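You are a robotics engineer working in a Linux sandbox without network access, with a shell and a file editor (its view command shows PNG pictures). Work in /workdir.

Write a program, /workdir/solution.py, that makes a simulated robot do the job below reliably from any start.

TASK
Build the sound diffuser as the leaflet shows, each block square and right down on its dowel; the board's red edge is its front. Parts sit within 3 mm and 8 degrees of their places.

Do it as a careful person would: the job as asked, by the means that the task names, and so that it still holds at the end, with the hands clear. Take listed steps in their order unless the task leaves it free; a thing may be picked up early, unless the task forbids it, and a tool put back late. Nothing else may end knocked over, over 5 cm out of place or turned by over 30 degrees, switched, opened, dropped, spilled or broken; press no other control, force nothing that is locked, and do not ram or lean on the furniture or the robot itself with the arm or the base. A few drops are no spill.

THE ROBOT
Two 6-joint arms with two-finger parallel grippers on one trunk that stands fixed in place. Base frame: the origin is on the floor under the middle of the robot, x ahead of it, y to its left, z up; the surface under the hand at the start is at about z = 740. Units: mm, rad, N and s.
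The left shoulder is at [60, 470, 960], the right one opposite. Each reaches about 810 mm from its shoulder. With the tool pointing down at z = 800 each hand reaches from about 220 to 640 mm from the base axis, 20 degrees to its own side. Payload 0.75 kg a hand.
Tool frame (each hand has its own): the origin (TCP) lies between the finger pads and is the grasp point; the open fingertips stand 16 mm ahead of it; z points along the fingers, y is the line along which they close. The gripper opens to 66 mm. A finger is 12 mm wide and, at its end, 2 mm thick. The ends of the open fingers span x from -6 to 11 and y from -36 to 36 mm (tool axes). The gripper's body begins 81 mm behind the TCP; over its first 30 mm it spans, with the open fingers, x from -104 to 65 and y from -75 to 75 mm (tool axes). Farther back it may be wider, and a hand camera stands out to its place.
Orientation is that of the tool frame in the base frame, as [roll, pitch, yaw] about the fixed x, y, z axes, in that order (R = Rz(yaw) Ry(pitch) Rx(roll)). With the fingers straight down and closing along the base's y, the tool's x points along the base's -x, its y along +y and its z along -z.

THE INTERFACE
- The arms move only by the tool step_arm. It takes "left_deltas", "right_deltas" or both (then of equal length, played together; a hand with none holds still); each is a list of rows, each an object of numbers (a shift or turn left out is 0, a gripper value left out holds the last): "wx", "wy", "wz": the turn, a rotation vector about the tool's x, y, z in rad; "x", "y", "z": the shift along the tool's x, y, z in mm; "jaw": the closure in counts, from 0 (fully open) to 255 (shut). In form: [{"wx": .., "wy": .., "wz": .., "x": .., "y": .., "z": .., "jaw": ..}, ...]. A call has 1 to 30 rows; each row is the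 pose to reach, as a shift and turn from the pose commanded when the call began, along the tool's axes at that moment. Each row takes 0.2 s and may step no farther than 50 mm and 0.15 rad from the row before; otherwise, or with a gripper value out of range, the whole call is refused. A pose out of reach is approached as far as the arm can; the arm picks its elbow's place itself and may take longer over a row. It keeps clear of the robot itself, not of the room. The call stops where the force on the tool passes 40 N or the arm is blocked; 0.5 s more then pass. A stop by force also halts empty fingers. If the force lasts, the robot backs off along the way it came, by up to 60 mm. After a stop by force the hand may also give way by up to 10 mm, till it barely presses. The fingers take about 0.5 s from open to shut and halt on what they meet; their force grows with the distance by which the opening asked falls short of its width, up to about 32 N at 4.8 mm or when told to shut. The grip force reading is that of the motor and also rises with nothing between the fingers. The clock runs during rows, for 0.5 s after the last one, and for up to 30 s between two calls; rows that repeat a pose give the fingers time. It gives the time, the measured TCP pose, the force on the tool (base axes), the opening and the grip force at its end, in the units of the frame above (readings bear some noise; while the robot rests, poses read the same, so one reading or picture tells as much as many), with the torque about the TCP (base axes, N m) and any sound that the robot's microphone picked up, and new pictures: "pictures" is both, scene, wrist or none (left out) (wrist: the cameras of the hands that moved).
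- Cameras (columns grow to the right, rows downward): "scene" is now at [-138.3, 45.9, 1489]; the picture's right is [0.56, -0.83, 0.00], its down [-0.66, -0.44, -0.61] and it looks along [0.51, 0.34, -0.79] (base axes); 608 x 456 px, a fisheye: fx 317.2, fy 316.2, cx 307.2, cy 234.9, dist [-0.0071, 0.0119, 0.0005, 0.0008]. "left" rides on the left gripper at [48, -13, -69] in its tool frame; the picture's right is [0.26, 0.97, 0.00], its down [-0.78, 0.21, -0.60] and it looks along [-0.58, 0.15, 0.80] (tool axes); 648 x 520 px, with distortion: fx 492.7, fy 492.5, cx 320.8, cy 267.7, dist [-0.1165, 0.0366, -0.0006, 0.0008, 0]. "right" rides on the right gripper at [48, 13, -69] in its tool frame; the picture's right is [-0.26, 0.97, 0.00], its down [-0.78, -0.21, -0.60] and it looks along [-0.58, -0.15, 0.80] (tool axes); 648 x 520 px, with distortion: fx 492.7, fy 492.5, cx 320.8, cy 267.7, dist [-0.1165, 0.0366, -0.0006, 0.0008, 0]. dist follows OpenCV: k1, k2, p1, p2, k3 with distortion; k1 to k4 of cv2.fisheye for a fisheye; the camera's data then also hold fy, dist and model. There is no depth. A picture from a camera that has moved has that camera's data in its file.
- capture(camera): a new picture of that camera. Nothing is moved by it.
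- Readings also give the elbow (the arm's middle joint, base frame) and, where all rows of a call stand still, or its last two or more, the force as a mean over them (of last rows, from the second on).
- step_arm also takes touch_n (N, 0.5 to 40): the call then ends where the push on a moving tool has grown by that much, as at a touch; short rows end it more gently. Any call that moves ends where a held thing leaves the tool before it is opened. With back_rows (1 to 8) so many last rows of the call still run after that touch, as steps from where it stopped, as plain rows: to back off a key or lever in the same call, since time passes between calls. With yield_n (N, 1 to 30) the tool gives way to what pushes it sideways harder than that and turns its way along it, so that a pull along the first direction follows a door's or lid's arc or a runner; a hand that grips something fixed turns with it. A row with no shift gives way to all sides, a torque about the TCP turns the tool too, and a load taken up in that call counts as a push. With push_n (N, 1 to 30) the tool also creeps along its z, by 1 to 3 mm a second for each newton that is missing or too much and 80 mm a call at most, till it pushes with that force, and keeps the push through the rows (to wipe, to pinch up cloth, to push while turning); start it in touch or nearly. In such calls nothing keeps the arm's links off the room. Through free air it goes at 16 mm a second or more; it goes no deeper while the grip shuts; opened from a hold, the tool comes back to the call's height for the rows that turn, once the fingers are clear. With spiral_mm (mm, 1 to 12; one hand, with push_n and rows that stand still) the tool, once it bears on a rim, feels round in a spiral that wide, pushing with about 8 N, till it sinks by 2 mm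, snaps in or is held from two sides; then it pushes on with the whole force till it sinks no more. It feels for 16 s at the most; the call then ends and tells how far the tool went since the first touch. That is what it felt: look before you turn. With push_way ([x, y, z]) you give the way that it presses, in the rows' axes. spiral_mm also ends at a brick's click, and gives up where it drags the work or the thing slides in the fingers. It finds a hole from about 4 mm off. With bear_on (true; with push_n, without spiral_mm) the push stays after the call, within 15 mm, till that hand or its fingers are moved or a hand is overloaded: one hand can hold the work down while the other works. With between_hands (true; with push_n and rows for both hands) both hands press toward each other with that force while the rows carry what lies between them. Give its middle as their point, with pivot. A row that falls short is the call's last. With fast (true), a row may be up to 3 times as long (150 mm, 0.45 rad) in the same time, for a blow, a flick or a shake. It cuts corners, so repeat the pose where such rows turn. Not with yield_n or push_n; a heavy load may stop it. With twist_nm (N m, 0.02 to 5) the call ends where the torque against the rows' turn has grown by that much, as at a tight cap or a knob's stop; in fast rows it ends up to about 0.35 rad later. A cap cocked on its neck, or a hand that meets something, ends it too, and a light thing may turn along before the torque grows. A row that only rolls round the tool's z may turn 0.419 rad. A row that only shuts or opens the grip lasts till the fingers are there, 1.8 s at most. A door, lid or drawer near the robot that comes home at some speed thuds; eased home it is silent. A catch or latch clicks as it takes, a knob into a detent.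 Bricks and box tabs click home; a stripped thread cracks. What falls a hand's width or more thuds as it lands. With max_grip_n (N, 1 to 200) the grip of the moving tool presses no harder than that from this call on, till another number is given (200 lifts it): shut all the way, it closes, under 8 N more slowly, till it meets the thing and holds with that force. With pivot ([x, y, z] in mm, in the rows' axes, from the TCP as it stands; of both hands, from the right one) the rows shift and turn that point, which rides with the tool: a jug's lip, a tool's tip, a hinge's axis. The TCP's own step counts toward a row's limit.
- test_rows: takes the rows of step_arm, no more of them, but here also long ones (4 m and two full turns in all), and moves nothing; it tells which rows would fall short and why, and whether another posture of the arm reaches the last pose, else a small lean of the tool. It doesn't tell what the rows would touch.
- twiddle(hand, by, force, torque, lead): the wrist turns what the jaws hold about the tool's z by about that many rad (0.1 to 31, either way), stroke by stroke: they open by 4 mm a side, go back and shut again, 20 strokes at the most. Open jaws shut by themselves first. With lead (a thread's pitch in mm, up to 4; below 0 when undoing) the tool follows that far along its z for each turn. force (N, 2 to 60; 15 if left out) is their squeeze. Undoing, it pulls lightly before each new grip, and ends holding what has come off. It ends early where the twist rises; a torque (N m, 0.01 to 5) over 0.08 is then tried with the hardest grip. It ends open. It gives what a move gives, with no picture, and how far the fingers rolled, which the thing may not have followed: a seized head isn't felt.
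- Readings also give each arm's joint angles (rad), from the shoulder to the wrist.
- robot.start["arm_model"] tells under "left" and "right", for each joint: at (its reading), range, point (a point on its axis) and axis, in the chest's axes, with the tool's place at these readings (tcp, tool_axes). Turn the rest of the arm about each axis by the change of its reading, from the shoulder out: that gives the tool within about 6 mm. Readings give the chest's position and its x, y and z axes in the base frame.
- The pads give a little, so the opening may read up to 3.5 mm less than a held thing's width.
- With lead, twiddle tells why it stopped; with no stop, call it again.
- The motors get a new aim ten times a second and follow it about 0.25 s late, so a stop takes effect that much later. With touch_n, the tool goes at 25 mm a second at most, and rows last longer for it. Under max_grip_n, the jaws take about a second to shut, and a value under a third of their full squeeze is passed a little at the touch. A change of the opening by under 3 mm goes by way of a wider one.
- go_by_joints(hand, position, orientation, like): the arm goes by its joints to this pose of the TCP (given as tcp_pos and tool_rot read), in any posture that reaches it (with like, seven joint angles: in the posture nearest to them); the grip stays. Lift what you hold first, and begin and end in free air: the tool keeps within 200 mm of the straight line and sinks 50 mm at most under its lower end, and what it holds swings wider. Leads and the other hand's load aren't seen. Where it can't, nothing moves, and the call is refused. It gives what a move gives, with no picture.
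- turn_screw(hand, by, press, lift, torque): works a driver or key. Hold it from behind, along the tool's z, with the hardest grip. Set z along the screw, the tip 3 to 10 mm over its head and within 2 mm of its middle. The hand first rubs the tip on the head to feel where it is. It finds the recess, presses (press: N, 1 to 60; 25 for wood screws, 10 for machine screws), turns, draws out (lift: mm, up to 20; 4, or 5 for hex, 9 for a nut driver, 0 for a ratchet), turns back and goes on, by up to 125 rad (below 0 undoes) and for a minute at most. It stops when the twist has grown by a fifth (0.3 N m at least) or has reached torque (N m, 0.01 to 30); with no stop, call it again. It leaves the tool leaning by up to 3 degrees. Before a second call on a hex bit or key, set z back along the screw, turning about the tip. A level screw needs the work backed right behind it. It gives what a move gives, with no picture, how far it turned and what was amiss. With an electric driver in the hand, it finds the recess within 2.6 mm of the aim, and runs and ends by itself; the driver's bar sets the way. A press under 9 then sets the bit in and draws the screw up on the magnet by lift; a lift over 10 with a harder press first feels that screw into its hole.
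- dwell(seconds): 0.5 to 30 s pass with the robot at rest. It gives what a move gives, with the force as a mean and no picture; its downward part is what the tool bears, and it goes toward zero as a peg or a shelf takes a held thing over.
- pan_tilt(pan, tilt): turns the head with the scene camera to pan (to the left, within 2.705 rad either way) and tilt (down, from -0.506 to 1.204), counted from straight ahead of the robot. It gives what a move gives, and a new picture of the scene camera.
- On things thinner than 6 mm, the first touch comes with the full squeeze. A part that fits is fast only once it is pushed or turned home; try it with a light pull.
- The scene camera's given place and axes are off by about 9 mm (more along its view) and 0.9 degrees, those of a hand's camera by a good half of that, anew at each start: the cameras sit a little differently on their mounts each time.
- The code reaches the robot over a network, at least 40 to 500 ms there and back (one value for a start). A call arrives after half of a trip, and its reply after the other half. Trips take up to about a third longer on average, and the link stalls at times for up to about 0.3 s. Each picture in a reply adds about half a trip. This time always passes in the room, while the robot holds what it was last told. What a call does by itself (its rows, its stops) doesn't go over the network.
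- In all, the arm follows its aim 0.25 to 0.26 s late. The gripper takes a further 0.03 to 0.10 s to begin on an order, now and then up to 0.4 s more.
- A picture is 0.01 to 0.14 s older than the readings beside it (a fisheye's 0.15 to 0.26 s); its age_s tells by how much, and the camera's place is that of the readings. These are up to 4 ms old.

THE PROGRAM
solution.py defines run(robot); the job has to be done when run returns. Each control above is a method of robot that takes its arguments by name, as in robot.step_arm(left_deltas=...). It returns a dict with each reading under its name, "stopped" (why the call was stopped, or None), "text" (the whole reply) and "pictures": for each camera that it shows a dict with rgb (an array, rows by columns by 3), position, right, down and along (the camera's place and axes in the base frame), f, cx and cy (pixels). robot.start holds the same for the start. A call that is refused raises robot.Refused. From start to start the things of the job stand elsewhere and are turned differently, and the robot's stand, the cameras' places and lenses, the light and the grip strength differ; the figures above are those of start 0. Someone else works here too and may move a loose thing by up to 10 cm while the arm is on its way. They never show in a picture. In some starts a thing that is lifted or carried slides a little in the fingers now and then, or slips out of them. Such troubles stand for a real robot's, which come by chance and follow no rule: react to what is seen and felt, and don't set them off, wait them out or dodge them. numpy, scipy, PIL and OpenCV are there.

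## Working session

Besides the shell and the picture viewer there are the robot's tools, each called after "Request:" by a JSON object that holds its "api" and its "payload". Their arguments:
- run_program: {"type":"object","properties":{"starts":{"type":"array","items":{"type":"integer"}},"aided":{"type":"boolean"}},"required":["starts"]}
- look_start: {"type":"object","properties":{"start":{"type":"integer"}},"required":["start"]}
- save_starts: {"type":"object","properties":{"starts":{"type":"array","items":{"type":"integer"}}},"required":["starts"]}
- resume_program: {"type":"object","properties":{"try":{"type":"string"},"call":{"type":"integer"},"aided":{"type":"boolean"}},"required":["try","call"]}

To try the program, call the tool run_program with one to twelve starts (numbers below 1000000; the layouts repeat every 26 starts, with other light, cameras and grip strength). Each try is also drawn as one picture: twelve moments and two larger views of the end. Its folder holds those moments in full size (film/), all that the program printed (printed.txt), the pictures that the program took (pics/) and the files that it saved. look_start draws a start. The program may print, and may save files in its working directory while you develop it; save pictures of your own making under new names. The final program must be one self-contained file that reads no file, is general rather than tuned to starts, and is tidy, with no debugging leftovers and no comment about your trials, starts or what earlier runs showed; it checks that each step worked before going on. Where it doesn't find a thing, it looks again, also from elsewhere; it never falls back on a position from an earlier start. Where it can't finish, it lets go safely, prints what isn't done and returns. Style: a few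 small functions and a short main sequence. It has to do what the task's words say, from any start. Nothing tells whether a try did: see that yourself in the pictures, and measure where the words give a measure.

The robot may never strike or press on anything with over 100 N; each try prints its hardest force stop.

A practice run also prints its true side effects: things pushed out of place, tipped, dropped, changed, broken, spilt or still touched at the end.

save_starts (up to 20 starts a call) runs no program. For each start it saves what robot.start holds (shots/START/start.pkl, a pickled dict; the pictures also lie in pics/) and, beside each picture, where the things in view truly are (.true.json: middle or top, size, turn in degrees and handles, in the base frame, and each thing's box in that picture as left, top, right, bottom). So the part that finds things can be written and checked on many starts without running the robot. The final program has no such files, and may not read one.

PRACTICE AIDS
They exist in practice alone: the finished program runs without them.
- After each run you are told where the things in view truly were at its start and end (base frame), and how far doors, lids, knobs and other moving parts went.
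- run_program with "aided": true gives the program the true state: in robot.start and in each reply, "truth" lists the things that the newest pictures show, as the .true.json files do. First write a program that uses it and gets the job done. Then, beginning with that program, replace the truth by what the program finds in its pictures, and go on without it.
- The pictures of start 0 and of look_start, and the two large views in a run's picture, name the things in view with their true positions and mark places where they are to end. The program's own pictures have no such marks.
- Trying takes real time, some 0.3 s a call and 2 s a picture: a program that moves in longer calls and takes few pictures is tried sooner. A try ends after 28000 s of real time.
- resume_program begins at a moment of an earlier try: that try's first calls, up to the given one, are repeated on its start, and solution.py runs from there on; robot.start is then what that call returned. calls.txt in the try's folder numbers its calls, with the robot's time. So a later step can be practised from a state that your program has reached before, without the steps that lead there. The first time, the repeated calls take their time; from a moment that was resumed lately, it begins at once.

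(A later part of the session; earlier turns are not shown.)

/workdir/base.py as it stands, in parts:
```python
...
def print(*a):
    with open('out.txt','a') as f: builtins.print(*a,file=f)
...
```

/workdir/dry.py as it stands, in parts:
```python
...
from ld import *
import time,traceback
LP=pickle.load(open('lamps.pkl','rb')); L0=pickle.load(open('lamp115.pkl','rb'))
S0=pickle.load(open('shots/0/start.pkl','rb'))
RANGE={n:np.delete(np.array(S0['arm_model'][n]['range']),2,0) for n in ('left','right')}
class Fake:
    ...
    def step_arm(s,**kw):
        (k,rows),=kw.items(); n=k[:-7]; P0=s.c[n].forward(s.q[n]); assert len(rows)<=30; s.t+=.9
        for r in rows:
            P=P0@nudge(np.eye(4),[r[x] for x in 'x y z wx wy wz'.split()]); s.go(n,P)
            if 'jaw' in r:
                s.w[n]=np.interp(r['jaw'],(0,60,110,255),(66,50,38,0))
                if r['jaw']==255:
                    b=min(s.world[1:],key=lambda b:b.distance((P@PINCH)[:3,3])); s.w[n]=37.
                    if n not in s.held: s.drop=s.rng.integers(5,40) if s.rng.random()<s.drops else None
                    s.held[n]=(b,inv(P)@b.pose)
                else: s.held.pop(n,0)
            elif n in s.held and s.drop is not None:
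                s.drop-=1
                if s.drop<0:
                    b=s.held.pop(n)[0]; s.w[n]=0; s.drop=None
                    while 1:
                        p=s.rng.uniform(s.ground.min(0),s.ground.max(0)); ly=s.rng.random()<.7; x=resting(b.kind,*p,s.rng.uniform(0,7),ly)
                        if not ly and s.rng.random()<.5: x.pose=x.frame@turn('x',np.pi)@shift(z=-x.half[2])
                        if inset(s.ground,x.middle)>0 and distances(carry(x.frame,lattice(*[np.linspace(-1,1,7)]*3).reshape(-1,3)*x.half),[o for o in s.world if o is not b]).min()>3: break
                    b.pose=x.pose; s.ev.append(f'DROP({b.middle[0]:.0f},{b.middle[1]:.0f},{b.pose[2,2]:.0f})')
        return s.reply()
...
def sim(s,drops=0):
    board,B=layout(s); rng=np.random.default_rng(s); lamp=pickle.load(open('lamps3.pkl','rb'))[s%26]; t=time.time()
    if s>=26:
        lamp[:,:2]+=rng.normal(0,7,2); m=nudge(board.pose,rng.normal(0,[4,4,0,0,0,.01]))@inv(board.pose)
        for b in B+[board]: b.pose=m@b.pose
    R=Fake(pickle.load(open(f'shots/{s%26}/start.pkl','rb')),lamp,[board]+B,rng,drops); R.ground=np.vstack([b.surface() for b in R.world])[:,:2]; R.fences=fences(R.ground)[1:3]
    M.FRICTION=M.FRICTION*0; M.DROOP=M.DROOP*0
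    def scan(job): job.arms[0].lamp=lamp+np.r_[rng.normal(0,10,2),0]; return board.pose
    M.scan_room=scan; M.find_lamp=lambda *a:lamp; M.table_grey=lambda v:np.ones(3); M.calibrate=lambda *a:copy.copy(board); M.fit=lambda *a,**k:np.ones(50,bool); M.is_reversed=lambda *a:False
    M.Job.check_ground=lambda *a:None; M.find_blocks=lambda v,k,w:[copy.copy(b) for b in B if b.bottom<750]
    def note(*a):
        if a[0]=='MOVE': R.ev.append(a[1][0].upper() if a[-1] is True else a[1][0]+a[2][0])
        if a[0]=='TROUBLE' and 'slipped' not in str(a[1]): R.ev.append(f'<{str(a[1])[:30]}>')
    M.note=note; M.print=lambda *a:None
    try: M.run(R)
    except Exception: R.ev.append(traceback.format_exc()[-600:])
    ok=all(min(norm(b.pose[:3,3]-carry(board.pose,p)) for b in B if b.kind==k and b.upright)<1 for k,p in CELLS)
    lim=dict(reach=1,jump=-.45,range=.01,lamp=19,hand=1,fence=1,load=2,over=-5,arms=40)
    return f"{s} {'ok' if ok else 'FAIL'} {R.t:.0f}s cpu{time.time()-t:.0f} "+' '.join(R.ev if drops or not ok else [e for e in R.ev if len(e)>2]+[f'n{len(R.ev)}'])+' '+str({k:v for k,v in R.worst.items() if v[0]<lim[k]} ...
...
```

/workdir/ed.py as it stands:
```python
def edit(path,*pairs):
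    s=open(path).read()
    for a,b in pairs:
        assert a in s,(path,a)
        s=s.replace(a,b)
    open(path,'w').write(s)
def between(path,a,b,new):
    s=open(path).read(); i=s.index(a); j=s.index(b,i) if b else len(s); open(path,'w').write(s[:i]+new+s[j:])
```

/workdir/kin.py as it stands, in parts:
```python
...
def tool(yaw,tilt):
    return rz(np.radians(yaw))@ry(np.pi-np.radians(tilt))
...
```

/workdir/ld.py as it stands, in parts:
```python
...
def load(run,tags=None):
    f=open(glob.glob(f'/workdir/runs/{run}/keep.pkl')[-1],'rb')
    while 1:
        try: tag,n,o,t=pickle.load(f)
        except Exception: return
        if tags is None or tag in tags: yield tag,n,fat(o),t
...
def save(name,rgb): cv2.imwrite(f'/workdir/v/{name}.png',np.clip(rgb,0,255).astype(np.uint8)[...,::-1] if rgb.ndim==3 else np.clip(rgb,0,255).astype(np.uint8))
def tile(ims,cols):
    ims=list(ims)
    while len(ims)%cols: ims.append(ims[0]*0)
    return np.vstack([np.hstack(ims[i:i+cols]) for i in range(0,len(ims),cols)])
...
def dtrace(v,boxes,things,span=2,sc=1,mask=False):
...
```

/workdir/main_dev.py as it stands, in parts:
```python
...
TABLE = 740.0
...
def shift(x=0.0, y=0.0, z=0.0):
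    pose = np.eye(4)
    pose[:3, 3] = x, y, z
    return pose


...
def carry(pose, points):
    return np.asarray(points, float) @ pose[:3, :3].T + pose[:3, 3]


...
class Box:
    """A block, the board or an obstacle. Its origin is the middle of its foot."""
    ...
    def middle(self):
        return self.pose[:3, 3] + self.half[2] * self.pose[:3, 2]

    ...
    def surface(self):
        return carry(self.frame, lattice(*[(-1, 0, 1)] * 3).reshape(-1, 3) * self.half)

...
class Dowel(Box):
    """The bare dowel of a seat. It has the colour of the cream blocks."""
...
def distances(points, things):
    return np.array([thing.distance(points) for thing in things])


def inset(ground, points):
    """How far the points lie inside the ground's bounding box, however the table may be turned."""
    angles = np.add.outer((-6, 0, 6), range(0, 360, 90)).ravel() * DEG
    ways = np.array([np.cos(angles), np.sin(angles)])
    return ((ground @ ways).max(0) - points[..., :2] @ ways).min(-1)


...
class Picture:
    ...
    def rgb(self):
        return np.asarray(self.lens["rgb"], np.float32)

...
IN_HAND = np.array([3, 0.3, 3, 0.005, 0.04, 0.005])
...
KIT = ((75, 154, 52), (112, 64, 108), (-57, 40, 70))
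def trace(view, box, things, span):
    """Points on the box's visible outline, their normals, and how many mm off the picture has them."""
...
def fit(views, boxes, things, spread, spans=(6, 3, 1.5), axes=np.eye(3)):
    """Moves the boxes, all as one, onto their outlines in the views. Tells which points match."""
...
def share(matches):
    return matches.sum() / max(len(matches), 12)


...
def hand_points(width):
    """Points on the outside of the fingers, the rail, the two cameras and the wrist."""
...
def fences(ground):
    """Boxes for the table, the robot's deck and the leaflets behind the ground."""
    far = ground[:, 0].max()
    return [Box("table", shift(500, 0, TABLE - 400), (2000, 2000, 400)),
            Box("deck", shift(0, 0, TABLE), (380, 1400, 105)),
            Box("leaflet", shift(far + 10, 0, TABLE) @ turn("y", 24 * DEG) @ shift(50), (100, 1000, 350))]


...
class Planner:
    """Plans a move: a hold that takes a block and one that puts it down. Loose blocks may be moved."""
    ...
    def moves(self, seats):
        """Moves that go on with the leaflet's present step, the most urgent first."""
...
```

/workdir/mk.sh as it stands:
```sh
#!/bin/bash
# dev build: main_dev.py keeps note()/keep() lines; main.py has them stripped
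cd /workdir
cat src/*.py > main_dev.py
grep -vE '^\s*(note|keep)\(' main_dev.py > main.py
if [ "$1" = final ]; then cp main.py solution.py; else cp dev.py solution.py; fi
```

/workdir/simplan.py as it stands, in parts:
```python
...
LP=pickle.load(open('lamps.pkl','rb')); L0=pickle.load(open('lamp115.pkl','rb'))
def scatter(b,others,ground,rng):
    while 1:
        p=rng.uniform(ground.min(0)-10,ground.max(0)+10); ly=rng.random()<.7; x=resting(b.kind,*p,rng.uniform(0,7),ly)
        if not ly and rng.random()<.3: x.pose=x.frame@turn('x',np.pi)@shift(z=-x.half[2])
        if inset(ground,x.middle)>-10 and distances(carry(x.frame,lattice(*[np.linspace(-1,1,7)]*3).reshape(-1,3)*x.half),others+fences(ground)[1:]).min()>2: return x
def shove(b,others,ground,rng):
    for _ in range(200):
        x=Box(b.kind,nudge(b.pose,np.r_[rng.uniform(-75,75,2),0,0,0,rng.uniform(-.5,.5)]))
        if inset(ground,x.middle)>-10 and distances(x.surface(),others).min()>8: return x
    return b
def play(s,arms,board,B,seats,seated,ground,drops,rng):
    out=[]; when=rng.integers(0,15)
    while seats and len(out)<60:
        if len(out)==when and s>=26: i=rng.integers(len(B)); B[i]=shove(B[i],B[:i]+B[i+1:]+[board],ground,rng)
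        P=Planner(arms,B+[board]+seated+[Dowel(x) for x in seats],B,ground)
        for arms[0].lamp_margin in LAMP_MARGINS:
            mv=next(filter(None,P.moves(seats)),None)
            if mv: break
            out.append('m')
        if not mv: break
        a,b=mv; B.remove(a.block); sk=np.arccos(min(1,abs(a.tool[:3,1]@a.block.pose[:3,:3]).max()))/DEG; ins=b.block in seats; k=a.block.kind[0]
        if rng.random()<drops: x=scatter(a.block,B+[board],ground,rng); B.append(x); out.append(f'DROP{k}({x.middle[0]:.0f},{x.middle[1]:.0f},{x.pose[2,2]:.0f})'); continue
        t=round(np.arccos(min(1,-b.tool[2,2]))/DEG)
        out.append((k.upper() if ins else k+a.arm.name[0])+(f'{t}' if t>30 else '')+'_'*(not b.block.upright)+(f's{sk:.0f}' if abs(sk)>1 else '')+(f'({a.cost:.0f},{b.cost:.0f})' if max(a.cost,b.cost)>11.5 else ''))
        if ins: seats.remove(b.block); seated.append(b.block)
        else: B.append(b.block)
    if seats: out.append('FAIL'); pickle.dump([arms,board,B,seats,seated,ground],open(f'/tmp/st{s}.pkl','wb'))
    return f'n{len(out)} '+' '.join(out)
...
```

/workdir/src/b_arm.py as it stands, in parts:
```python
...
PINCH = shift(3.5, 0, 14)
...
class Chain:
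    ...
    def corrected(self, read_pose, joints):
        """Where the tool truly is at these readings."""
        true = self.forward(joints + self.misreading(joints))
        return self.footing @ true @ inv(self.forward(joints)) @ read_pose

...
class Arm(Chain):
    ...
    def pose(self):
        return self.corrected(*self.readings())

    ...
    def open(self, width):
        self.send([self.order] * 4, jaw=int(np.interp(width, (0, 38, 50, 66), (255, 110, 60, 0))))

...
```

```bash
cd /workdir && cat > /tmp/q.py <<'E'
from ed import edit
edit('simplan.py',('def scatter(','''def kit_of(s):
    K=pickle.load(open('kits.pkl','rb')); k=K.get(s%26,K[12]); c=shift(*(k[0].pose[:2,3]-[75,-150]),TABLE)
    return [Box('kit',c@shift(b,-156),(d,300,h)) for b,d,h in KIT]
def scatter('''),
("    out=[]; when=rng.integers(0,15)\n","    out=[]; when=rng.integers(0,8); kit=kit_of(s)\n"),
("i=rng.integers(len(B)); B[i]=shove(B[i],B[:i]+B[i+1:]+[board],ground,rng)","i=np.argsort([b.middle[1] for b in B])[rng.integers(4)]; B[i]=shove(B[i],B[:i]+B[i+1:]+[board]+kit,ground,rng); out.append(f'<{B[i].kind[0]}{distances(B[i].surface(),kit).min():.0f}>')"),
("Planner(arms,B+[board]+seated","Planner(arms,B+[board]+kit+seated"),("scatter(a.block,B+[board],","scatter(a.block,B+[board]+kit,"),
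("np.r_[rng.uniform(-75,75,2),0,0,0,rng.uniform(-.5,.5)]","np.r_[rng.uniform([-90,-75],[90,0]),0,0,0,rng.uniform(-.5,.5)]"),("if inset(ground,x.middle)>-10 and distances(x.surface(),others)","if inset(ground,x.middle)>-25 and distances(x.surface(),others)"))
edit('dry.py',("import time,traceback\n","import time,traceback\nfrom simplan import kit_of\n"),("R.fences=fences(R.ground)[1:3]","R.fences=fences(R.ground)[1:3]+kit_of(s); M.find_kit=lambda v:kit_of(s)"),("[o for o in s.world if o is not b])","[o for o in s.world if o is not b]+s.fences)"))
E
python3 - < /tmp/q.py; cat > /tmp/q.py <<'E'
from simplan import *
st=[o for tag,n,o,t in load('028_start1048',('state',)) if n==474][0]
arms,board,B,seats,seated,ground=st
kit=kit_of(8)
for i in range(4):
    P=Planner(arms,B+[board]+kit+seated+[Dowel(x) for x in seats],B,ground)
    a,b=next(filter(None,P.moves(seats)))
    print(a.block.kind,a.block.middle,a.arm.name,a.width,round(a.cost,1),a.tool[:3,1],a.tool[:3,2],distances(carry(a.tool,hand_points(a.width)),kit).min(),b.block.middle)
    a.arm.bumps=a.arm.bumps+[a.tool]
E
OMP_NUM_THREADS=1 python3 - < /tmp/q.py; OMP_NUM_THREADS=1 timeout 500 python3 simplan.py 0 $(seq 26 51) | cut -c1-200
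```

```text
orange [ 550.16 -133.98  765.  ] right 52.0 10.7 [-0.77 -0.63 -0.  ] [ 0.26 -0.31 -0.91] 7.474729833359902 [404. -42. 765.]
orange [ 550.16 -133.98  765.  ] right 52.0 10.8 [0.77 0.63 0.  ] [ 0.26 -0.31 -0.91] 7.4747298333598735 [404. -42. 765.]
orange [ 550.16 -133.98  765.  ] right 60.0 13.6 [ 1.   -0.01  0.  ] [ 0.  0. -1.] 10.909478959911667 [404. -42. 765.]
orange [ 550.16 -133.98  765.  ] right 52.0 22.7 [-0.77 -0.63 -0.  ] [ 0.26 -0.31 -0.91] 7.474729833359902 [404. -42. 765.]
26 33s n25 br C36 C C tl C <t89> bl O36 bl or O or O T T T tl48 T B B br B br48 B
27 26s n22 C <b89> C C C or O ol O ors16 O T T T T B br B br36 B br60s8 B
28 27s n24 C C C <b132> bl cl42s8 C O or O or O T T bl T tl T B B br54 B br60s8 B
29 15s n22 <b59> C C C C O ol O ol36s8 O T T T T42 B B br B m br42 m B
30 17s n21 C C C cr C <b51> O O br or O T T T T B B36 br48 B bl42 B
31 17s n21 C C C cl C <o47> or O or O ol O T T T T36 B B B br B
32 18s n21 C C C <o43> C O O or O T T T tl36 T B bl B br B br48 B
33 24s n23 C42 C C tl <o48> cl C bl O or O or O bl60s16(12,6) T T T T B B B br36 B
34 23s n21 br <c14> C C C cr C O O or O T T T T B B br36 B br48 B
35 16s n22 <c32> C C C cr C O or O or O T T tl T T36 B B br B br36 B
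36 18s n22 <b82> C42 C C tl C36 or O bl O ors24(12,2) O T T T T B B br36 B br60 B
37 26s n22 br C <o92> C C bl C O or O ols16 O T T T T B B br B br54 B
38 19s n21 br C36 C C C <b38> or O O or O T T T T B B br B br48 B
39 19s n21 C <b75> C C C or O or O ol O bl54s8 T T T T B B B br42 B
40 14s n20 C C C <b14> C O or O ols8 O T T T tl T B B B36 br B
41 23s n22 C C C tl cl48 C O <o22> O or O T T T tls8 T B B br B br54 B
42 16s n20 C C C <o34> C O O or O T T T tl T B B42 br B br36 B
43 34s n25 C C C tl cl42s16(12,5) <b54> C or O bl O ors16 O T T T36 tl T B br B br B br36 B
44 15s n22 <b68> C C C C O or O bl ols16 O T T T T bl42 B B br B br B
45 12s n21 C C C <o19> C O or O bl or O T T T T B B br36 B bl54 B
46 15s n22 C36 C C <b103> tl C O or O or O T T T T B36 bl B br36 B bl54s8 B
47 15s n20 <c15> br C36 C C C O or O O T T T T B B br B br54s16 B
48 27s n23 C C <b138> C tl cl C O O ors8 O T T T tl T B bl B br B br36 B
50 34s n23 bl42 C42 C C tl <b116> C O or O tl O T T T T B bl B br B br48s8 B
51 22s n22 C C C tl C <b13> or O or O tl O T T T T B B36 br B br48 B
```

```bash
cd /workdir && echo 0 > drops.txt && ./mk.sh; awk 'length>110' main.py; OMP_NUM_THREADS=1 timeout 550 python3 dry.py 0 5 14 25 8 | cut -c1-400
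```

```text
5 ok 1364s cpu25 n19 {'lamp': (18.13, ['build', 'put', 'travel', 'travel'], 9)}
14 ok 1321s cpu24 n18 {'lamp': (17.11, ['build', 'take', 'travel', 'travel'], 12)}
25 ok 1498s cpu27 n21 {}
8 ok 1423s cpu28 n19 {}
```

Request:
{"api": "run_program", "payload": {"starts": [1048,291,300,285,305,297,288,307]}}

```text
start 1048: the program ran to its end; ended at 1463 s after 839 calls; force stops 0; side effects: none; picture: runs/029_start1048/film.png
truly, at the start (base frame, mm): dowelled board middle [530.0, 130.0, 755.0], turned -90.0 degrees; short cream block middle [387.0, 257.0, 752.0], turned 90.0 degrees; short cream block middle [373.0, -28.0, 752.0], turned -101.0 degrees; short cream block middle [394.0, -93.0, 752.0], turned -80.0 degrees; short cream block middle [363.0, 336.0, 752.0], turned -126.0 degrees; teal block middle [347.0, 167.0, 777.0], turned -74.0 degrees; teal block middle [366.0, 49.0, 777.0], turned -97.0 degrees; orange block middle [443.0, -15.0, 765.0], turned -77.0 degrees; teal block middle [472.0, 290.0, 777.0], turned -96.0 degrees; teal block middle [572.0, 274.0, 777.0], turned -106.0 degrees; tall brown block middle [540.0, -10.0, 790.0], turned 145.0 degrees; orange block middle [458.0, -113.0, 765.0], turned -67.0 degrees; orange block middle [653.0, 345.0, 765.0], turned -79.0 degrees; tall brown block middle [666.0, 212.0, 790.0], turned 92.0 degrees; tall brown block middle [613.0, -24.0, 790.0], turned -82.0 degrees; tall brown block middle [638.0, -128.0, 790.0], turned -106.0 degrees
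truly, at the end (base frame, mm): dowelled board middle [526.0, 133.0, 755.0], turned -90.0 degrees; short cream block middle [506.0, 112.0, 770.0], turned 90.0 degrees; short cream block middle [586.0, 72.0, 770.0], turned -179.0 degrees; short cream block middle [466.0, 153.0, 770.0], turned 0.0 degrees; short cream block middle [546.0, 192.0, 770.0], turned -91.0 degrees; teal block middle [506.0, 73.0, 795.0], turned 0.0 degrees; teal block middle [586.0, 112.0, 795.0], turned -91.0 degrees; orange block middle [546.0, 72.0, 783.0], turned 0.0 degrees; teal block middle [546.0, 153.0, 795.0], turned -90.0 degrees; teal block middle [506.0, 193.0, 795.0], turned -90.0 degrees; tall brown block middle [586.0, 193.0, 808.0], turned 179.0 degrees; orange block middle [466.0, 113.0, 783.0], turned 0.0 degrees; orange block middle [586.0, 152.0, 783.0], turned -90.0 degrees; tall brown block middle [546.0, 113.0, 808.0], turned 90.0 degrees; tall brown block middle [506.0, 153.0, 808.0], turned 90.0 degrees; tall brown block middle [466.0, 73.0, 808.0], turned -180.0 degrees

start 291: the program ran to its end; ended at 1622 s after 807 calls; force stops 0; side effects: none; picture: runs/029_start291/film.png
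truly, at the start (base frame, mm): dowelled board middle [384.0, 172.0, 755.0], turned -6.0 degrees; short cream block middle [363.0, 317.0, 752.0], turned -116.0 degrees; short cream block middle [300.0, 34.0, 752.0], turned -89.0 degrees; short cream block middle [330.0, -49.0, 752.0], turned -90.0 degrees; short cream block middle [396.0, 397.0, 752.0], turned -96.0 degrees; teal block middle [433.0, 324.0, 777.0], turned -91.0 degrees; teal block middle [387.0, 33.0, 777.0], turned -96.0 degrees; orange block middle [398.0, -29.0, 765.0], turned -82.0 degrees; teal block middle [483.0, 387.0, 777.0], turned -96.0 degrees; teal block middle [614.0, 289.0, 777.0], turned -111.0 degrees; tall brown block middle [569.0, 110.0, 790.0], turned -131.0 degrees; orange block middle [515.0, -26.0, 765.0], turned -85.0 degrees; orange block middle [545.0, 351.0, 765.0], turned -86.0 degrees; tall brown block middle [540.0, 260.0, 790.0], turned -66.0 degrees; tall brown block middle [573.0, 36.0, 790.0], turned -112.0 degrees; tall brown block middle [609.0, -130.0, 790.0], turned 142.0 degrees
truly, at the end (base frame, mm): dowelled board middle [383.0, 172.0, 755.0], turned -6.0 degrees; short cream block middle [449.0, 226.0, 770.0], turned -96.0 degrees; short cream block middle [401.0, 151.0, 770.0], turned -6.0 degrees; short cream block middle [357.0, 115.0, 770.0], turned -96.0 degrees; short cream block middle [326.0, 198.0, 770.0], turned -96.0 degrees; teal block middle [409.0, 230.0, 795.0], turned -96.0 degrees; teal block middle [441.0, 147.0, 795.0], turned -96.0 degrees; orange block middle [397.0, 111.0, 783.0], turned -6.0 degrees; teal block middle [321.0, 159.0, 795.0], turned 174.0 degrees; teal block middle [365.0, 194.0, 795.0], turned 84.0 degrees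; tall brown block middle [405.0, 190.0, 808.0], turned -96.0 degrees; orange block middle [445.0, 186.0, 783.0], turned -96.0 degrees; orange block middle [369.0, 234.0, 783.0], turned 174.0 degrees; tall brown block middle [436.0, 107.0, 808.0], turned -96.0 degrees; tall brown block middle [361.0, 155.0, 808.0], turned -96.0 degrees; tall brown block middle [330.0, 238.0, 808.0], turned 174.0 degrees

start 300: the program ran to its end; ended at 1664 s after 936 calls; force stops 0; side effects: none; picture: runs/029_start300/film.png
truly, at the start (base frame, mm): dowelled board middle [518.0, 183.0, 755.0], turned -100.0 degrees; short cream block middle [309.0, 158.0, 752.0], turned -93.0 degrees; short cream block middle [338.0, 61.0, 752.0], turned -95.0 degrees; short cream block middle [292.0, -34.0, 752.0], turned -82.0 degrees; short cream block middle [374.0, 361.0, 752.0], turned -95.0 degrees; teal block middle [434.0, 325.0, 777.0], turned -85.0 degrees; teal block middle [409.0, 28.0, 777.0], turned -92.0 degrees; orange block middle [403.0, -69.0, 765.0], turned -123.0 degrees; teal block middle [492.0, 381.0, 777.0], turned -87.0 degrees; teal block middle [490.0, 323.0, 777.0], turned -89.0 degrees; tall brown block middle [475.0, 24.0, 790.0], turned -100.0 degrees; orange block middle [475.0, -43.0, 765.0], turned -90.0 degrees; orange block middle [621.0, 419.0, 765.0], turned -83.0 degrees; tall brown block middle [596.0, 336.0, 790.0], turned -77.0 degrees; tall brown block middle [585.0, 3.0, 790.0], turned -110.0 degrees; tall brown block middle [558.0, -116.0, 790.0], turned 178.0 degrees
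truly, at the end (base frame, mm): dowelled board middle [517.0, 183.0, 755.0], turned -101.0 degrees; short cream block middle [564.0, 113.0, 770.0], turned -101.0 degrees; short cream block middle [493.0, 167.0, 770.0], turned -10.0 degrees; short cream block middle [461.0, 214.0, 770.0], turned -101.0 degrees; short cream block middle [547.0, 238.0, 770.0], turned -101.0 degrees; teal block middle [540.0, 199.0, 795.0], turned -101.0 degrees; teal block middle [572.0, 152.0, 795.0], turned -101.0 degrees; orange block middle [579.0, 191.0, 783.0], turned -101.0 degrees; teal block middle [508.0, 246.0, 795.0], turned -100.0 degrees; teal block middle [486.0, 128.0, 795.0], turned 169.0 degrees; tall brown block middle [587.0, 230.0, 808.0], turned -101.0 degrees; orange block middle [454.0, 175.0, 783.0], turned -11.0 degrees; orange block middle [525.0, 120.0, 783.0], turned -11.0 degrees; tall brown block middle [532.0, 159.0, 808.0], turned 169.0 degrees; tall brown block middle [446.0, 135.0, 808.0], turned -101.0 degrees; tall brown block middle [501.0, 206.0, 808.0], turned -100.0 degrees
Taking stock again: the cream block is not where it was.

start 285: the program ran to its end; ended at 1994 s after 1093 calls; force stops 1, the hardest at 40 N; side effects: none; picture: runs/029_start285/film.png
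truly, at the start (base frame, mm): dowelled board middle [476.0, 137.0, 755.0], turned 86.0 degrees; short cream block middle [392.0, 289.0, 752.0], turned -119.0 degrees; short cream block middle [407.0, -11.0, 752.0], turned -113.0 degrees; short cream block middle [337.0, -59.0, 752.0], turned -78.0 degrees; short cream block middle [481.0, 344.0, 752.0], turned -93.0 degrees; teal block middle [476.0, 277.0, 777.0], turned -40.0 degrees; teal block middle [481.0, -2.0, 777.0], turned -108.0 degrees; orange block middle [448.0, -116.0, 765.0], turned -164.0 degrees; teal block middle [562.0, 342.0, 777.0], turned -85.0 degrees; teal block middle [611.0, 185.0, 777.0], turned -100.0 degrees; tall brown block middle [552.0, -18.0, 790.0], turned -106.0 degrees; orange block middle [559.0, -110.0, 765.0], turned -81.0 degrees; orange block middle [618.0, 379.0, 765.0], turned -86.0 degrees; tall brown block middle [612.0, 277.0, 790.0], turned -86.0 degrees; tall brown block middle [614.0, -15.0, 790.0], turned -81.0 degrees; tall brown block middle [614.0, -175.0, 790.0], turned -84.0 degrees
truly, at the end (base frame, mm): dowelled board middle [472.0, 140.0, 755.0], turned 86.0 degrees; short cream block middle [448.0, 82.0, 770.0], turned -94.0 degrees; short cream block middle [530.0, 116.0, 770.0], turned -94.0 degrees; short cream block middle [493.0, 158.0, 770.0], turned -4.0 degrees; short cream block middle [416.0, 204.0, 770.0], turned 176.0 degrees; teal block middle [450.0, 122.0, 795.0], turned -4.0 degrees; teal block middle [413.0, 164.0, 795.0], turned 176.0 degrees; orange block middle [533.0, 156.0, 783.0], turned -94.0 degrees; teal block middle [488.0, 79.0, 795.0], turned 176.0 degrees; teal block middle [496.0, 199.0, 795.0], turned -94.0 degrees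; tall brown block middle [536.0, 196.0, 808.0], turned -94.0 degrees; orange block middle [411.0, 124.0, 783.0], turned -4.0 degrees; orange block middle [456.0, 201.0, 783.0], turned 176.0 degrees; tall brown block middle [490.0, 119.0, 808.0], turned -4.0 degrees; tall brown block middle [453.0, 161.0, 808.0], turned 87.0 degrees; tall brown block middle [408.0, 85.0, 808.0], turned -3.0 degrees
Taking stock again: the brown block has shifted too far in the fingers.
Taking stock again: the right arm: stopped in row 11 (right hand): the force on the tool passed its limit at 40 N (the readings are from after the stop); the commanded pose is now the measured one.

start 305: the program ran to its end; ended at 2289 s after 1155 calls; force stops 0; side effects: none; picture: runs/029_start305/film.png
truly, at the start (base frame, mm): dowelled board middle [500.0, 132.0, 755.0], turned -89.0 degrees; short cream block middle [342.0, 276.0, 752.0], turned -44.0 degrees; short cream block middle [337.0, 0.0, 752.0], turned -103.0 degrees; short cream block middle [411.0, -78.0, 752.0], turned -109.0 degrees; short cream block middle [409.0, 316.0, 752.0], turned -68.0 degrees; teal block middle [368.0, 149.0, 777.0], turned -11.0 degrees; teal block middle [446.0, -9.0, 777.0], turned -99.0 degrees; orange block middle [478.0, -76.0, 765.0], turned -81.0 degrees; teal block middle [479.0, 279.0, 777.0], turned -75.0 degrees; teal block middle [636.0, 271.0, 777.0], turned -71.0 degrees; tall brown block middle [545.0, -14.0, 790.0], turned -108.0 degrees; orange block middle [568.0, -78.0, 765.0], turned -94.0 degrees; orange block middle [562.0, 281.0, 765.0], turned -88.0 degrees; tall brown block middle [649.0, 204.0, 790.0], turned -121.0 degrees; tall brown block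 middle [645.0, 14.0, 790.0], turned -101.0 degrees; tall brown block middle [634.0, -81.0, 790.0], turned -59.0 degrees
truly, at the end (base frame, mm): dowelled board middle [497.0, 135.0, 755.0], turned -89.0 degrees; short cream block middle [477.0, 114.0, 770.0], turned 1.0 degrees; short cream block middle [558.0, 76.0, 770.0], turned -89.0 degrees; short cream block middle [436.0, 153.0, 770.0], turned -179.0 degrees; short cream block middle [516.0, 195.0, 770.0], turned 0.0 degrees; teal block middle [478.0, 74.0, 795.0], turned 1.0 degrees; teal block middle [557.0, 116.0, 795.0], turned -180.0 degrees; orange block middle [556.0, 155.0, 783.0], turned -90.0 degrees; teal block middle [516.0, 155.0, 795.0], turned -89.0 degrees; teal block middle [476.0, 194.0, 795.0], turned -89.0 degrees; tall brown block middle [556.0, 196.0, 808.0], turned 91.0 degrees; orange block middle [437.0, 114.0, 783.0], turned 1.0 degrees; orange block middle [518.0, 75.0, 783.0], turned 91.0 degrees; tall brown block middle [517.0, 115.0, 808.0], turned -89.0 degrees; tall brown block middle [476.0, 154.0, 808.0], turned 1.0 degrees; tall brown block middle [437.0, 74.0, 808.0], turned 91.0 degrees
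Taking stock again: the left arm: stopped in row 8 (left hand): the held thing left the tool; the commanded pose is now the measured one.
Taking stock again: the right arm: stopped in row 5 (right hand): the held thing left the tool; the commanded pose is now the measured one.

start 297: the program ran to its end; ended at 2087 s after 1040 calls; force stops 0; side effects: none; picture: runs/029_start297/film.png
truly, at the start (base frame, mm): dowelled board middle [557.0, 131.0, 755.0], turned -93.0 degrees; short cream block middle [371.0, 271.0, 752.0], turned -129.0 degrees; short cream block middle [369.0, -4.0, 752.0], turned -34.0 degrees; short cream block middle [336.0, -131.0, 752.0], turned -111.0 degrees; short cream block middle [438.0, 333.0, 752.0], turned -79.0 degrees; teal block middle [412.0, 167.0, 777.0], turned -101.0 degrees; teal block middle [349.0, 93.0, 777.0], turned 39.0 degrees; orange block middle [455.0, -55.0, 765.0], turned -98.0 degrees; teal block middle [466.0, 265.0, 777.0], turned -68.0 degrees; teal block middle [580.0, 297.0, 777.0], turned -82.0 degrees; tall brown block middle [536.0, -26.0, 790.0], turned -97.0 degrees; orange block middle [486.0, -121.0, 765.0], turned -178.0 degrees; orange block middle [712.0, 375.0, 765.0], turned -42.0 degrees; tall brown block middle [647.0, 278.0, 790.0], turned -90.0 degrees; tall brown block middle [624.0, -16.0, 790.0], turned -101.0 degrees; tall brown block middle [629.0, -132.0, 790.0], turned -94.0 degrees
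truly, at the end (base frame, mm): dowelled board middle [554.0, 133.0, 755.0], turned -93.0 degrees; short cream block middle [533.0, 114.0, 770.0], turned -93.0 degrees; short cream block middle [577.0, 191.0, 770.0], turned 177.0 degrees; short cream block middle [611.0, 70.0, 770.0], turned -93.0 degrees; short cream block middle [495.0, 155.0, 770.0], turned -92.0 degrees; teal block middle [575.0, 152.0, 795.0], turned -93.0 degrees; teal block middle [531.0, 74.0, 795.0], turned 87.0 degrees; orange block middle [571.0, 72.0, 783.0], turned -93.0 degrees; teal block middle [537.0, 194.0, 795.0], turned -93.0 degrees; teal block middle [613.0, 110.0, 795.0], turned -92.0 degrees; tall brown block middle [573.0, 112.0, 808.0], turned -93.0 degrees; orange block middle [615.0, 150.0, 783.0], turned 177.0 degrees; orange block middle [493.0, 116.0, 783.0], turned -92.0 degrees; tall brown block middle [616.0, 190.0, 808.0], turned -93.0 degrees; tall brown block middle [535.0, 153.0, 808.0], turned 177.0 degrees; tall brown block middle [491.0, 76.0, 808.0], turned -3.0 degrees
Taking stock again: the teal block is not where it was.

start 288: the program ran to its end; ended at 2085 s after 1107 calls; force stops 0; side effects: none; picture: runs/029_start288/film.png
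truly, at the start (base frame, mm): dowelled board middle [514.0, 137.0, 755.0], turned -4.0 degrees; short cream block middle [310.0, 285.0, 752.0], turned 58.0 degrees; short cream block middle [337.0, 73.0, 752.0], turned 127.0 degrees; short cream block middle [292.0, -39.0, 752.0], turned -1.0 degrees; short cream block middle [479.0, 346.0, 752.0], turned -84.0 degrees; teal block middle [300.0, 155.0, 777.0], turned -62.0 degrees; teal block middle [410.0, -13.0, 777.0], turned -98.0 degrees; orange block middle [416.0, -90.0, 765.0], turned -108.0 degrees; teal block middle [377.0, 279.0, 777.0], turned -89.0 degrees; teal block middle [467.0, 279.0, 777.0], turned -98.0 degrees; tall brown block middle [471.0, -11.0, 790.0], turned -107.0 degrees; orange block middle [561.0, -124.0, 765.0], turned -88.0 degrees; orange block middle [650.0, 224.0, 765.0], turned -85.0 degrees; tall brown block middle [568.0, 293.0, 790.0], turned -91.0 degrees; tall brown block middle [643.0, -9.0, 790.0], turned -103.0 degrees; tall brown block middle [573.0, -37.0, 790.0], turned -96.0 degrees
truly, at the end (base frame, mm): dowelled board middle [511.0, 139.0, 755.0], turned -4.0 degrees; short cream block middle [487.0, 81.0, 770.0], turned 86.0 degrees; short cream block middle [575.0, 195.0, 770.0], turned 176.0 degrees; short cream block middle [530.0, 118.0, 770.0], turned 86.0 degrees; short cream block middle [452.0, 163.0, 770.0], turned 176.0 degrees; teal block middle [535.0, 198.0, 795.0], turned 86.0 degrees; teal block middle [569.0, 116.0, 795.0], turned -94.0 degrees; orange block middle [572.0, 155.0, 783.0], turned -94.0 degrees; teal block middle [492.0, 161.0, 795.0], turned -4.0 degrees; teal block middle [450.0, 123.0, 795.0], turned -93.0 degrees; tall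 brown block middle [567.0, 76.0, 808.0], turned -94.0 degrees; orange block middle [495.0, 200.0, 783.0], turned 86.0 degrees; orange block middle [527.0, 78.0, 783.0], turned -94.0 degrees; tall brown block middle [532.0, 158.0, 808.0], turned -93.0 degrees; tall brown block middle [490.0, 121.0, 808.0], turned -4.0 degrees; tall brown block middle [455.0, 203.0, 808.0], turned -93.0 degrees
Taking stock again: the left arm: stopped in row 5 (left hand): the held thing left the tool; the commanded pose is now the measured one.

start 307: the program ran to its end; ended at 1719 s after 975 calls; force stops 0; side effects: none; picture: runs/029_start307/film.png
truly, at the start (base frame, mm): dowelled board middle [538.0, 120.0, 755.0], turned -88.0 degrees; short cream block middle [402.0, 284.0, 752.0], turned 70.0 degrees; short cream block middle [395.0, -4.0, 752.0], turned -118.0 degrees; short cream block middle [371.0, -95.0, 752.0], turned -50.0 degrees; short cream block middle [467.0, 325.0, 752.0], turned -107.0 degrees; teal block middle [348.0, 190.0, 777.0], turned -87.0 degrees; teal block middle [359.0, 110.0, 777.0], turned -66.0 degrees; orange block middle [465.0, -32.0, 765.0], turned -105.0 degrees; teal block middle [585.0, 377.0, 777.0], turned -83.0 degrees; teal block middle [509.0, 258.0, 777.0], turned -115.0 degrees; tall brown block middle [539.0, -29.0, 790.0], turned -99.0 degrees; orange block middle [479.0, -102.0, 765.0], turned -108.0 degrees; orange block middle [667.0, 367.0, 765.0], turned 47.0 degrees; tall brown block middle [656.0, 279.0, 790.0], turned -48.0 degrees; tall brown block middle [671.0, -16.0, 790.0], turned -93.0 degrees; tall brown block middle [657.0, -104.0, 790.0], turned -66.0 degrees
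truly, at the end (base frame, mm): dowelled board middle [540.0, 119.0, 755.0], turned -88.0 degrees; short cream block middle [521.0, 99.0, 770.0], turned 92.0 degrees; short cream block middle [557.0, 180.0, 770.0], turned -179.0 degrees; short cream block middle [602.0, 62.0, 770.0], turned 2.0 degrees; short cream block middle [479.0, 137.0, 770.0], turned -88.0 degrees; teal block middle [517.0, 178.0, 795.0], turned -88.0 degrees; teal block middle [522.0, 59.0, 795.0], turned 2.0 degrees; orange block middle [562.0, 60.0, 783.0], turned -87.0 degrees; teal block middle [559.0, 140.0, 795.0], turned 2.0 degrees; teal block middle [601.0, 102.0, 795.0], turned -177.0 degrees; tall brown block middle [597.0, 182.0, 808.0], turned -88.0 degrees; orange block middle [599.0, 142.0, 783.0], turned -88.0 degrees; orange block middle [480.0, 97.0, 783.0], turned -88.0 degrees; tall brown block middle [561.0, 100.0, 808.0], turned 2.0 degrees; tall brown block middle [519.0, 139.0, 808.0], turned -88.0 degrees; tall brown block middle [482.0, 57.0, 808.0], turned 93.0 degrees
```

```bash
cd /workdir; grep -n -E "TROUBLE" runs/029_start285/out.txt | cut -c1-200; n=$(grep -n "shifted too far" runs/029_start285/out.txt | head -1 | cut -d: -f1); sed -n "$((n-12)),$((n+14))p" runs/029_start285/out.txt | grep -v candidate | cut -c1-220; grep STOCK runs/029_start285/out.txt; cat rp.sh
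```

```text
422:[839 1458s] TROUBLE the brown block has shifted too far in the fingers
436:[855 1516s] TROUBLE the right arm: stopped in row 11 (right hand): the force on the tool passed its limit at 40 N (the readings are from after the stop); the commanded pose is now the measured one
[806 1395s]   lower 5 [-0.2  -0.53  1.85] [ 1.1 -0.8  2.6]
[807 1396s]   lower 0 [-0.8  -0.44 -0.09] [ 0.7 -1.8 11.5]
[809 1397s]   load 0.9 37.0 [ 0.19 -0.16  0.06] 2
[815 1408s]   board 0.96 [-0.79 -0.85  0.   -0.06] 407
[815 1408s]   seated 1.0 0.5 [-0.2   0.13 -0.87] 25 brown
[815 1408s] MOVE brown right [(array([614., -11., 790.]), 48, 4.3, 60.0), (array([380., -18., 790.]), 48, 4.9, 60.0)] False
[825 1436s]   pre 0.97 [ 0.33  0.52 -0.  ]
[829 1443s]   hover 0.88 [-0.04 -1.13  0.99 -0.34] 41
[830 1445s]   settle [ 0.11 -0.13  3.46] [ 0.25  0.08 -0.15]
[831 1447s]   down [0.13 1.   3.41]
[836 1452s]   load 0.97 37.0 [ 1.04 -0.84  0.46] 2
[839 1458s]   load 0.48 37.0 [  -0.95 -117.32   88.34] 133
[839 1458s] TROUBLE the brown block has shifted too far in the fingers
[839 1458s] MOVE brown right unload [(array([380., -18., 759.]), 47, 17.1, 0)]
[842 1474s]   load 0.69 37.0 [-3.45 -0.91  1.69] 133
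[843 1484s]   settle [ 9.94  8.37 36.88] [ 1.41 -3.16  0.96]
[844 1486s]   settle [ 8.6   7.9  27.61] [ 2.45 -2.08  0.7 ]
[845 1487s]   settle [ 4.91  5.2  19.56] [ 1.84 -1.3   0.34]
[846 1489s]   settle [ 2.09  2.17 12.37] [ 1.13 -0.67  0.01]
[847 1490s]   settle [0.42 0.09 4.5 ] [ 0.44 -0.19 -0.62]
[848 1491s]   lower 14 [0.44 0.15 5.02] [ -2.9 -11.   27.8]
[850 1492s]   load 0.35 37.0 [-0.  0.  0.] 133
[851 1502s]   sway [-0.86  0.21 17.95] [ 4.8  5.2 19.2]
[852 1503s]   lower 5 [-0.69  0.81  5.51] [-2.6 -8.5 28.2]
[854 1504s]   load 0.44 37.0 [  8.29 116.92 -86.12] 133
[855 1516s] REPLY step_arm [] stopped in row 11 (right hand): the force on the tool passed its limit at 40 N (the readings are from after the stop); the commanded pose is now the measured one []
[855 1516s] TROUBLE the right arm: stopped in row 11 (right hand): the force on the tool passed its limit at 40 N (the readings are from after the stop); the commanded pose is now the measured one
[972 1776s] STOCK 1 14 [('brown', array([364.,   0., 759.]), array([ 0.9 ,  0.44, -0.  ]))]
#!/bin/bash
# only eventful moves
python3 rep.py "$@" | sed -E 's/array//g; s/\[[0-9]+ [0-9]+s\] //g; s/ ?down\[[^]]*\]//g; s/REPLY step_arm[^T]*TROUBLE/TROUBLE/g; s/: the held thing left[^S)]*/ LEFT /g; s/ ?slide[0-3]\[ ?-?[0-5] +-?[0-5] +-?[0-3]\]//g; s/ (load|board)0.[678][0-9]?//g; s/ board0.0//g; s/ settle(9|1[0-3])//g; s/ sway[0-8]([ )])/\1/g; s/ moved[34]//g; s/\(@[0-9]+\)//g; s/ [COTBcotb][lr]?[0-9]+ / /g; s/ [COTBcotb][lr]?[0-9]+ / /g; s/ [COTBcotb][lr]?[0-9]+ / /g; s/ [COTBcotb][lr]?[0-9]+ / /g; s/ [COTBcotb][lr]?[0-9]+ / /g; s/the (left|right) arm: stopped in //g' | cut -c1-1800
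```

```bash
cd /workdir && cat > /tmp/q.py <<'E'
from ld import *
ims=[]
for tag,n,o,t in load('029_start285',('load','hover')):
    if 828<=n<=855:
        v,b,parts=o; v.clear=v.frame
        ims.append(dtrace(v,[b],parts,2,0.7)); tool=v.arm.corrected(*v.readings)
        print(n,b.middle,b.pose[:3,2],tool[:3,3],tool[:3,2],carry(inv(b.frame),(tool@PINCH)[:3,3]),len(trace(v,b,parts,2)[0]))
save('l285',tile(ims,3))
E
OMP_NUM_THREADS=1 python3 - < /tmp/q.py
```

```text
829 [613.91 -11.52 790.99] [-0. -0.  1.] [605.57 -11.5  870.55] [ 0.73  0.13 -0.67] [-0.16  1.5  67.59] 0
836 [611.35 -12.03 811.31] [0.02 0.01 1.  ] [604.7  -12.7  858.56] [ 0.73  0.12 -0.68] [ 0.63  0.21 35.22] 70
839 [346.02  -1.67 853.52] [ 0.89 -0.45  0.03] [372.73 -14.73 870.62] [ 0.67 -0.33 -0.67] [-4.18  0.31 37.98] 89
842 [387.25 -12.72 821.4 ] [ 0.98 -0.19  0.  ] [414.75 -17.84 837.01] [ 0.74 -0.13 -0.66] [-3.58  0.48 36.21] 84
850 [380.41 -18.29 777.79] [ 0.98 -0.21  0.  ] [407.85 -23.99 793.31] [ 0.73 -0.15 -0.66] [-3.58  0.48 36.21] 84
854 [413.89 -24.53 735.28] [ 0.06 -0.03  1.  ] [406.71 -23.26 784.58] [ 0.73 -0.15 -0.66] [-1.79  0.63 37.34] 69
```

View /workdir/v/l285.png

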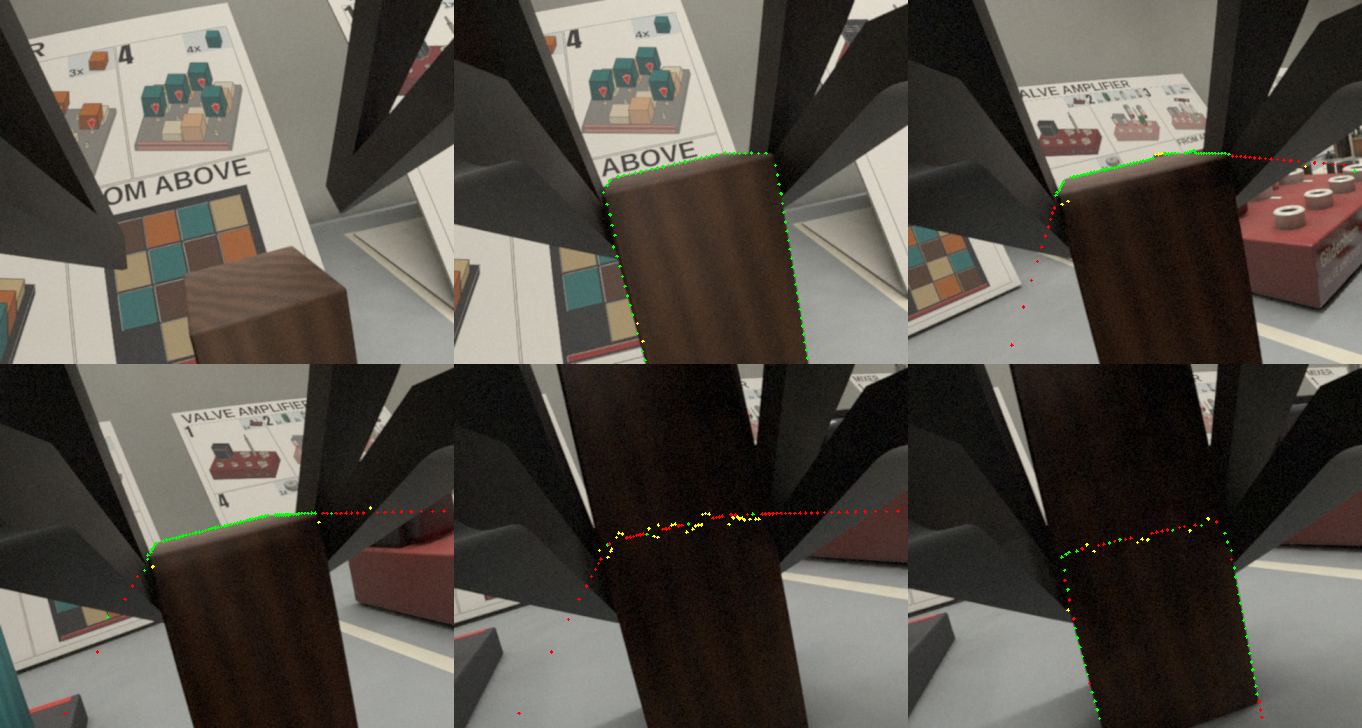

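```bash
cd /workdir && cat > /tmp/q.py <<'E'
from ld import *
ims=[]
L=[(n,o) for tag,n,o,t in load('029_start285',('load',)) if 830<=n<=855]
v0,b0,_=L[0][1]; grip=inv(v0.arm.corrected(*v0.readings))@b0.pose
for n,(v,b,parts) in L[:4]:
    v.clear=v.frame; tool=v.arm.corrected(*v.readings); b=Box('brown',tool@grip)
    m=fit([v],[b],parts,IN_HAND,(6,3,1.5,1),tool[:3,:3]); print(n,share(m),v.grey)
    ims.append(dtrace(v,[b],parts,2,0.7,True))
    g=cv2.GaussianBlur(v.rgb,(0,0),4)[::-1,::-1]
    for x,y in ((270,330),(300,450),(370,400),(450,330),(470,450),(100,300),(120,150),(550,150)):
        r=np.log(g[y,x]/v.grey+.02); print('   ',(x,y),g[y,x].round(1),'warm %.2f yellow %.2f green %.2f'%(r[0]-r[1],r[1]-r[2],r[1]), v.rgb[::-1,::-1][y-5:y+5,x-5:x+5].std((0,1)).round(1))
save('l285',tile(ims,2))
E
OMP_NUM_THREADS=1 python3 - < /tmp/q.py
```

```text
836 0.9857142857142858 [76.14 75.98 72.34]
    (270, 330) [43.2 29.7 21.7] warm 0.36 yellow 0.25 green -0.89 [2.3 2.6 2.8]
    (300, 450) [39.5 25.6 17.1] warm 0.41 yellow 0.33 green -1.03 [2.4 2.4 2.7]
    (370, 400) [32.  21.4 15.5] warm 0.38 yellow 0.25 green -1.20 [2.2 2.1 2.1]
    (450, 330) [29.4 18.9 12. ] warm 0.41 yellow 0.37 green -1.31 [2.8 2.4 2.4]
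    (470, 450) [32.9 20.8 12.4] warm 0.43 yellow 0.43 green -1.22 [2.4 2.3 2.3]
    (100, 300) [26.4 25.5 22.9] warm 0.03 yellow 0.05 green -1.04 [2.3 2.1 2.1]
    (120, 150) [9.  8.3 6.9] warm 0.06 yellow 0.12 green -2.04 [1.9 2.1 2. ]
    (550, 150) [16.2 14.6 11.8] warm 0.10 yellow 0.15 green -1.55 [2.1 2.  2.1]
839 0.44285714285714284 [76.14 75.98 72.34]
    (270, 330) [17.1  9.4  5.6] warm 0.53 yellow 0.39 green -1.94 [2.8 2.6 2.5]
    (300, 450) [19.8 10.3  5.3] warm 0.59 yellow 0.51 green -1.86 [2.1 2.1 2.1]
    (370, 400) [11.6  6.3  3.4] warm 0.52 yellow 0.42 green -2.27 [2.2 2.3 2. ]
    (450, 330) [11.4  5.9  3.4] warm 0.56 yellow 0.37 green -2.33 [2.1 2.3 2. ]
    (470, 450) [13.3  6.3  3.9] warm 0.63 yellow 0.34 green -2.27 [2.4 2.6 2.5]
    (100, 300) [19.8 19.5 17.9] warm 0.01 yellow 0.03 green -1.28 [2.4 2.3 2.3]
    (120, 150) [5.9 5.4 4.6] warm 0.06 yellow 0.10 green -2.39 [2.3 2.3 2.4]
    (550, 150) [11.6 11.   8.4] warm 0.04 yellow 0.19 green -1.81 [2.1 2.2 2.3]
842 0.6666666666666666 [76.14 75.98 72.34]
    (270, 330) [19.3 11.4  7. ] warm 0.47 yellow 0.37 green -1.77 [2.9 2.7 2.6]
    (300, 450) [13.7  6.6  3.2] warm 0.63 yellow 0.52 green -2.24 [3.  2.8 2.5]
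    (370, 400) [12.3  7.5  4.6] warm 0.42 yellow 0.35 green -2.13 [2.3 2.3 2. ]
    (450, 330) [12.4  5.3  3.6] warm 0.72 yellow 0.25 green -2.42 [2.6 2.6 2.4]
    (470, 450) [15.3  7.5  4.4] warm 0.62 yellow 0.39 green -2.13 [2.5 2.8 2.2]
    (100, 300) [18.1 17.6 16.3] warm 0.03 yellow 0.03 green -1.38 [2.7 2.6 2.5]
    (120, 150) [5.5 4.7 4. ] warm 0.12 yellow 0.07 green -2.51 [1.9 2.2 2.2]
    (550, 150) [8.3 7.5 5.6] warm 0.09 yellow 0.19 green -2.13 [2.1 2.2 2.3]
850 0.4714285714285714 [76.14 75.98 72.34]
    (270, 330) [6.7 3.2 2.2] warm 0.55 yellow 0.20 green -2.78 [2.2 2.  1.8]
    (300, 450) [8.2 4.9 3.1] warm 0.42 yellow 0.29 green -2.48 [2.2 2.2 2.2]
    (370, 400) [12.3  6.   2.9] warm 0.60 yellow 0.49 green -2.31 [1.9 1.8 1.9]
    (450, 330) [11.2  6.4  4.2] warm 0.47 yellow 0.29 green -2.26 [2.5 2.2 2.3]
    (470, 450) [13.   8.4  5.7] warm 0.38 yellow 0.28 green -2.04 [2.1 2.  2. ]
    (100, 300) [21.3 21.6 19.2] warm -0.02 yellow 0.07 green -1.19 [2.3 2.2 2.1]
    (120, 150) [4.9 4.3 4.5] warm 0.10 yellow -0.06 green -2.57 [2.6 2.5 2.7]
    (550, 150) [2.4 2.2 2.2] warm 0.04 yellow -0.03 green -3.02 [2.  1.8 1.8]
```

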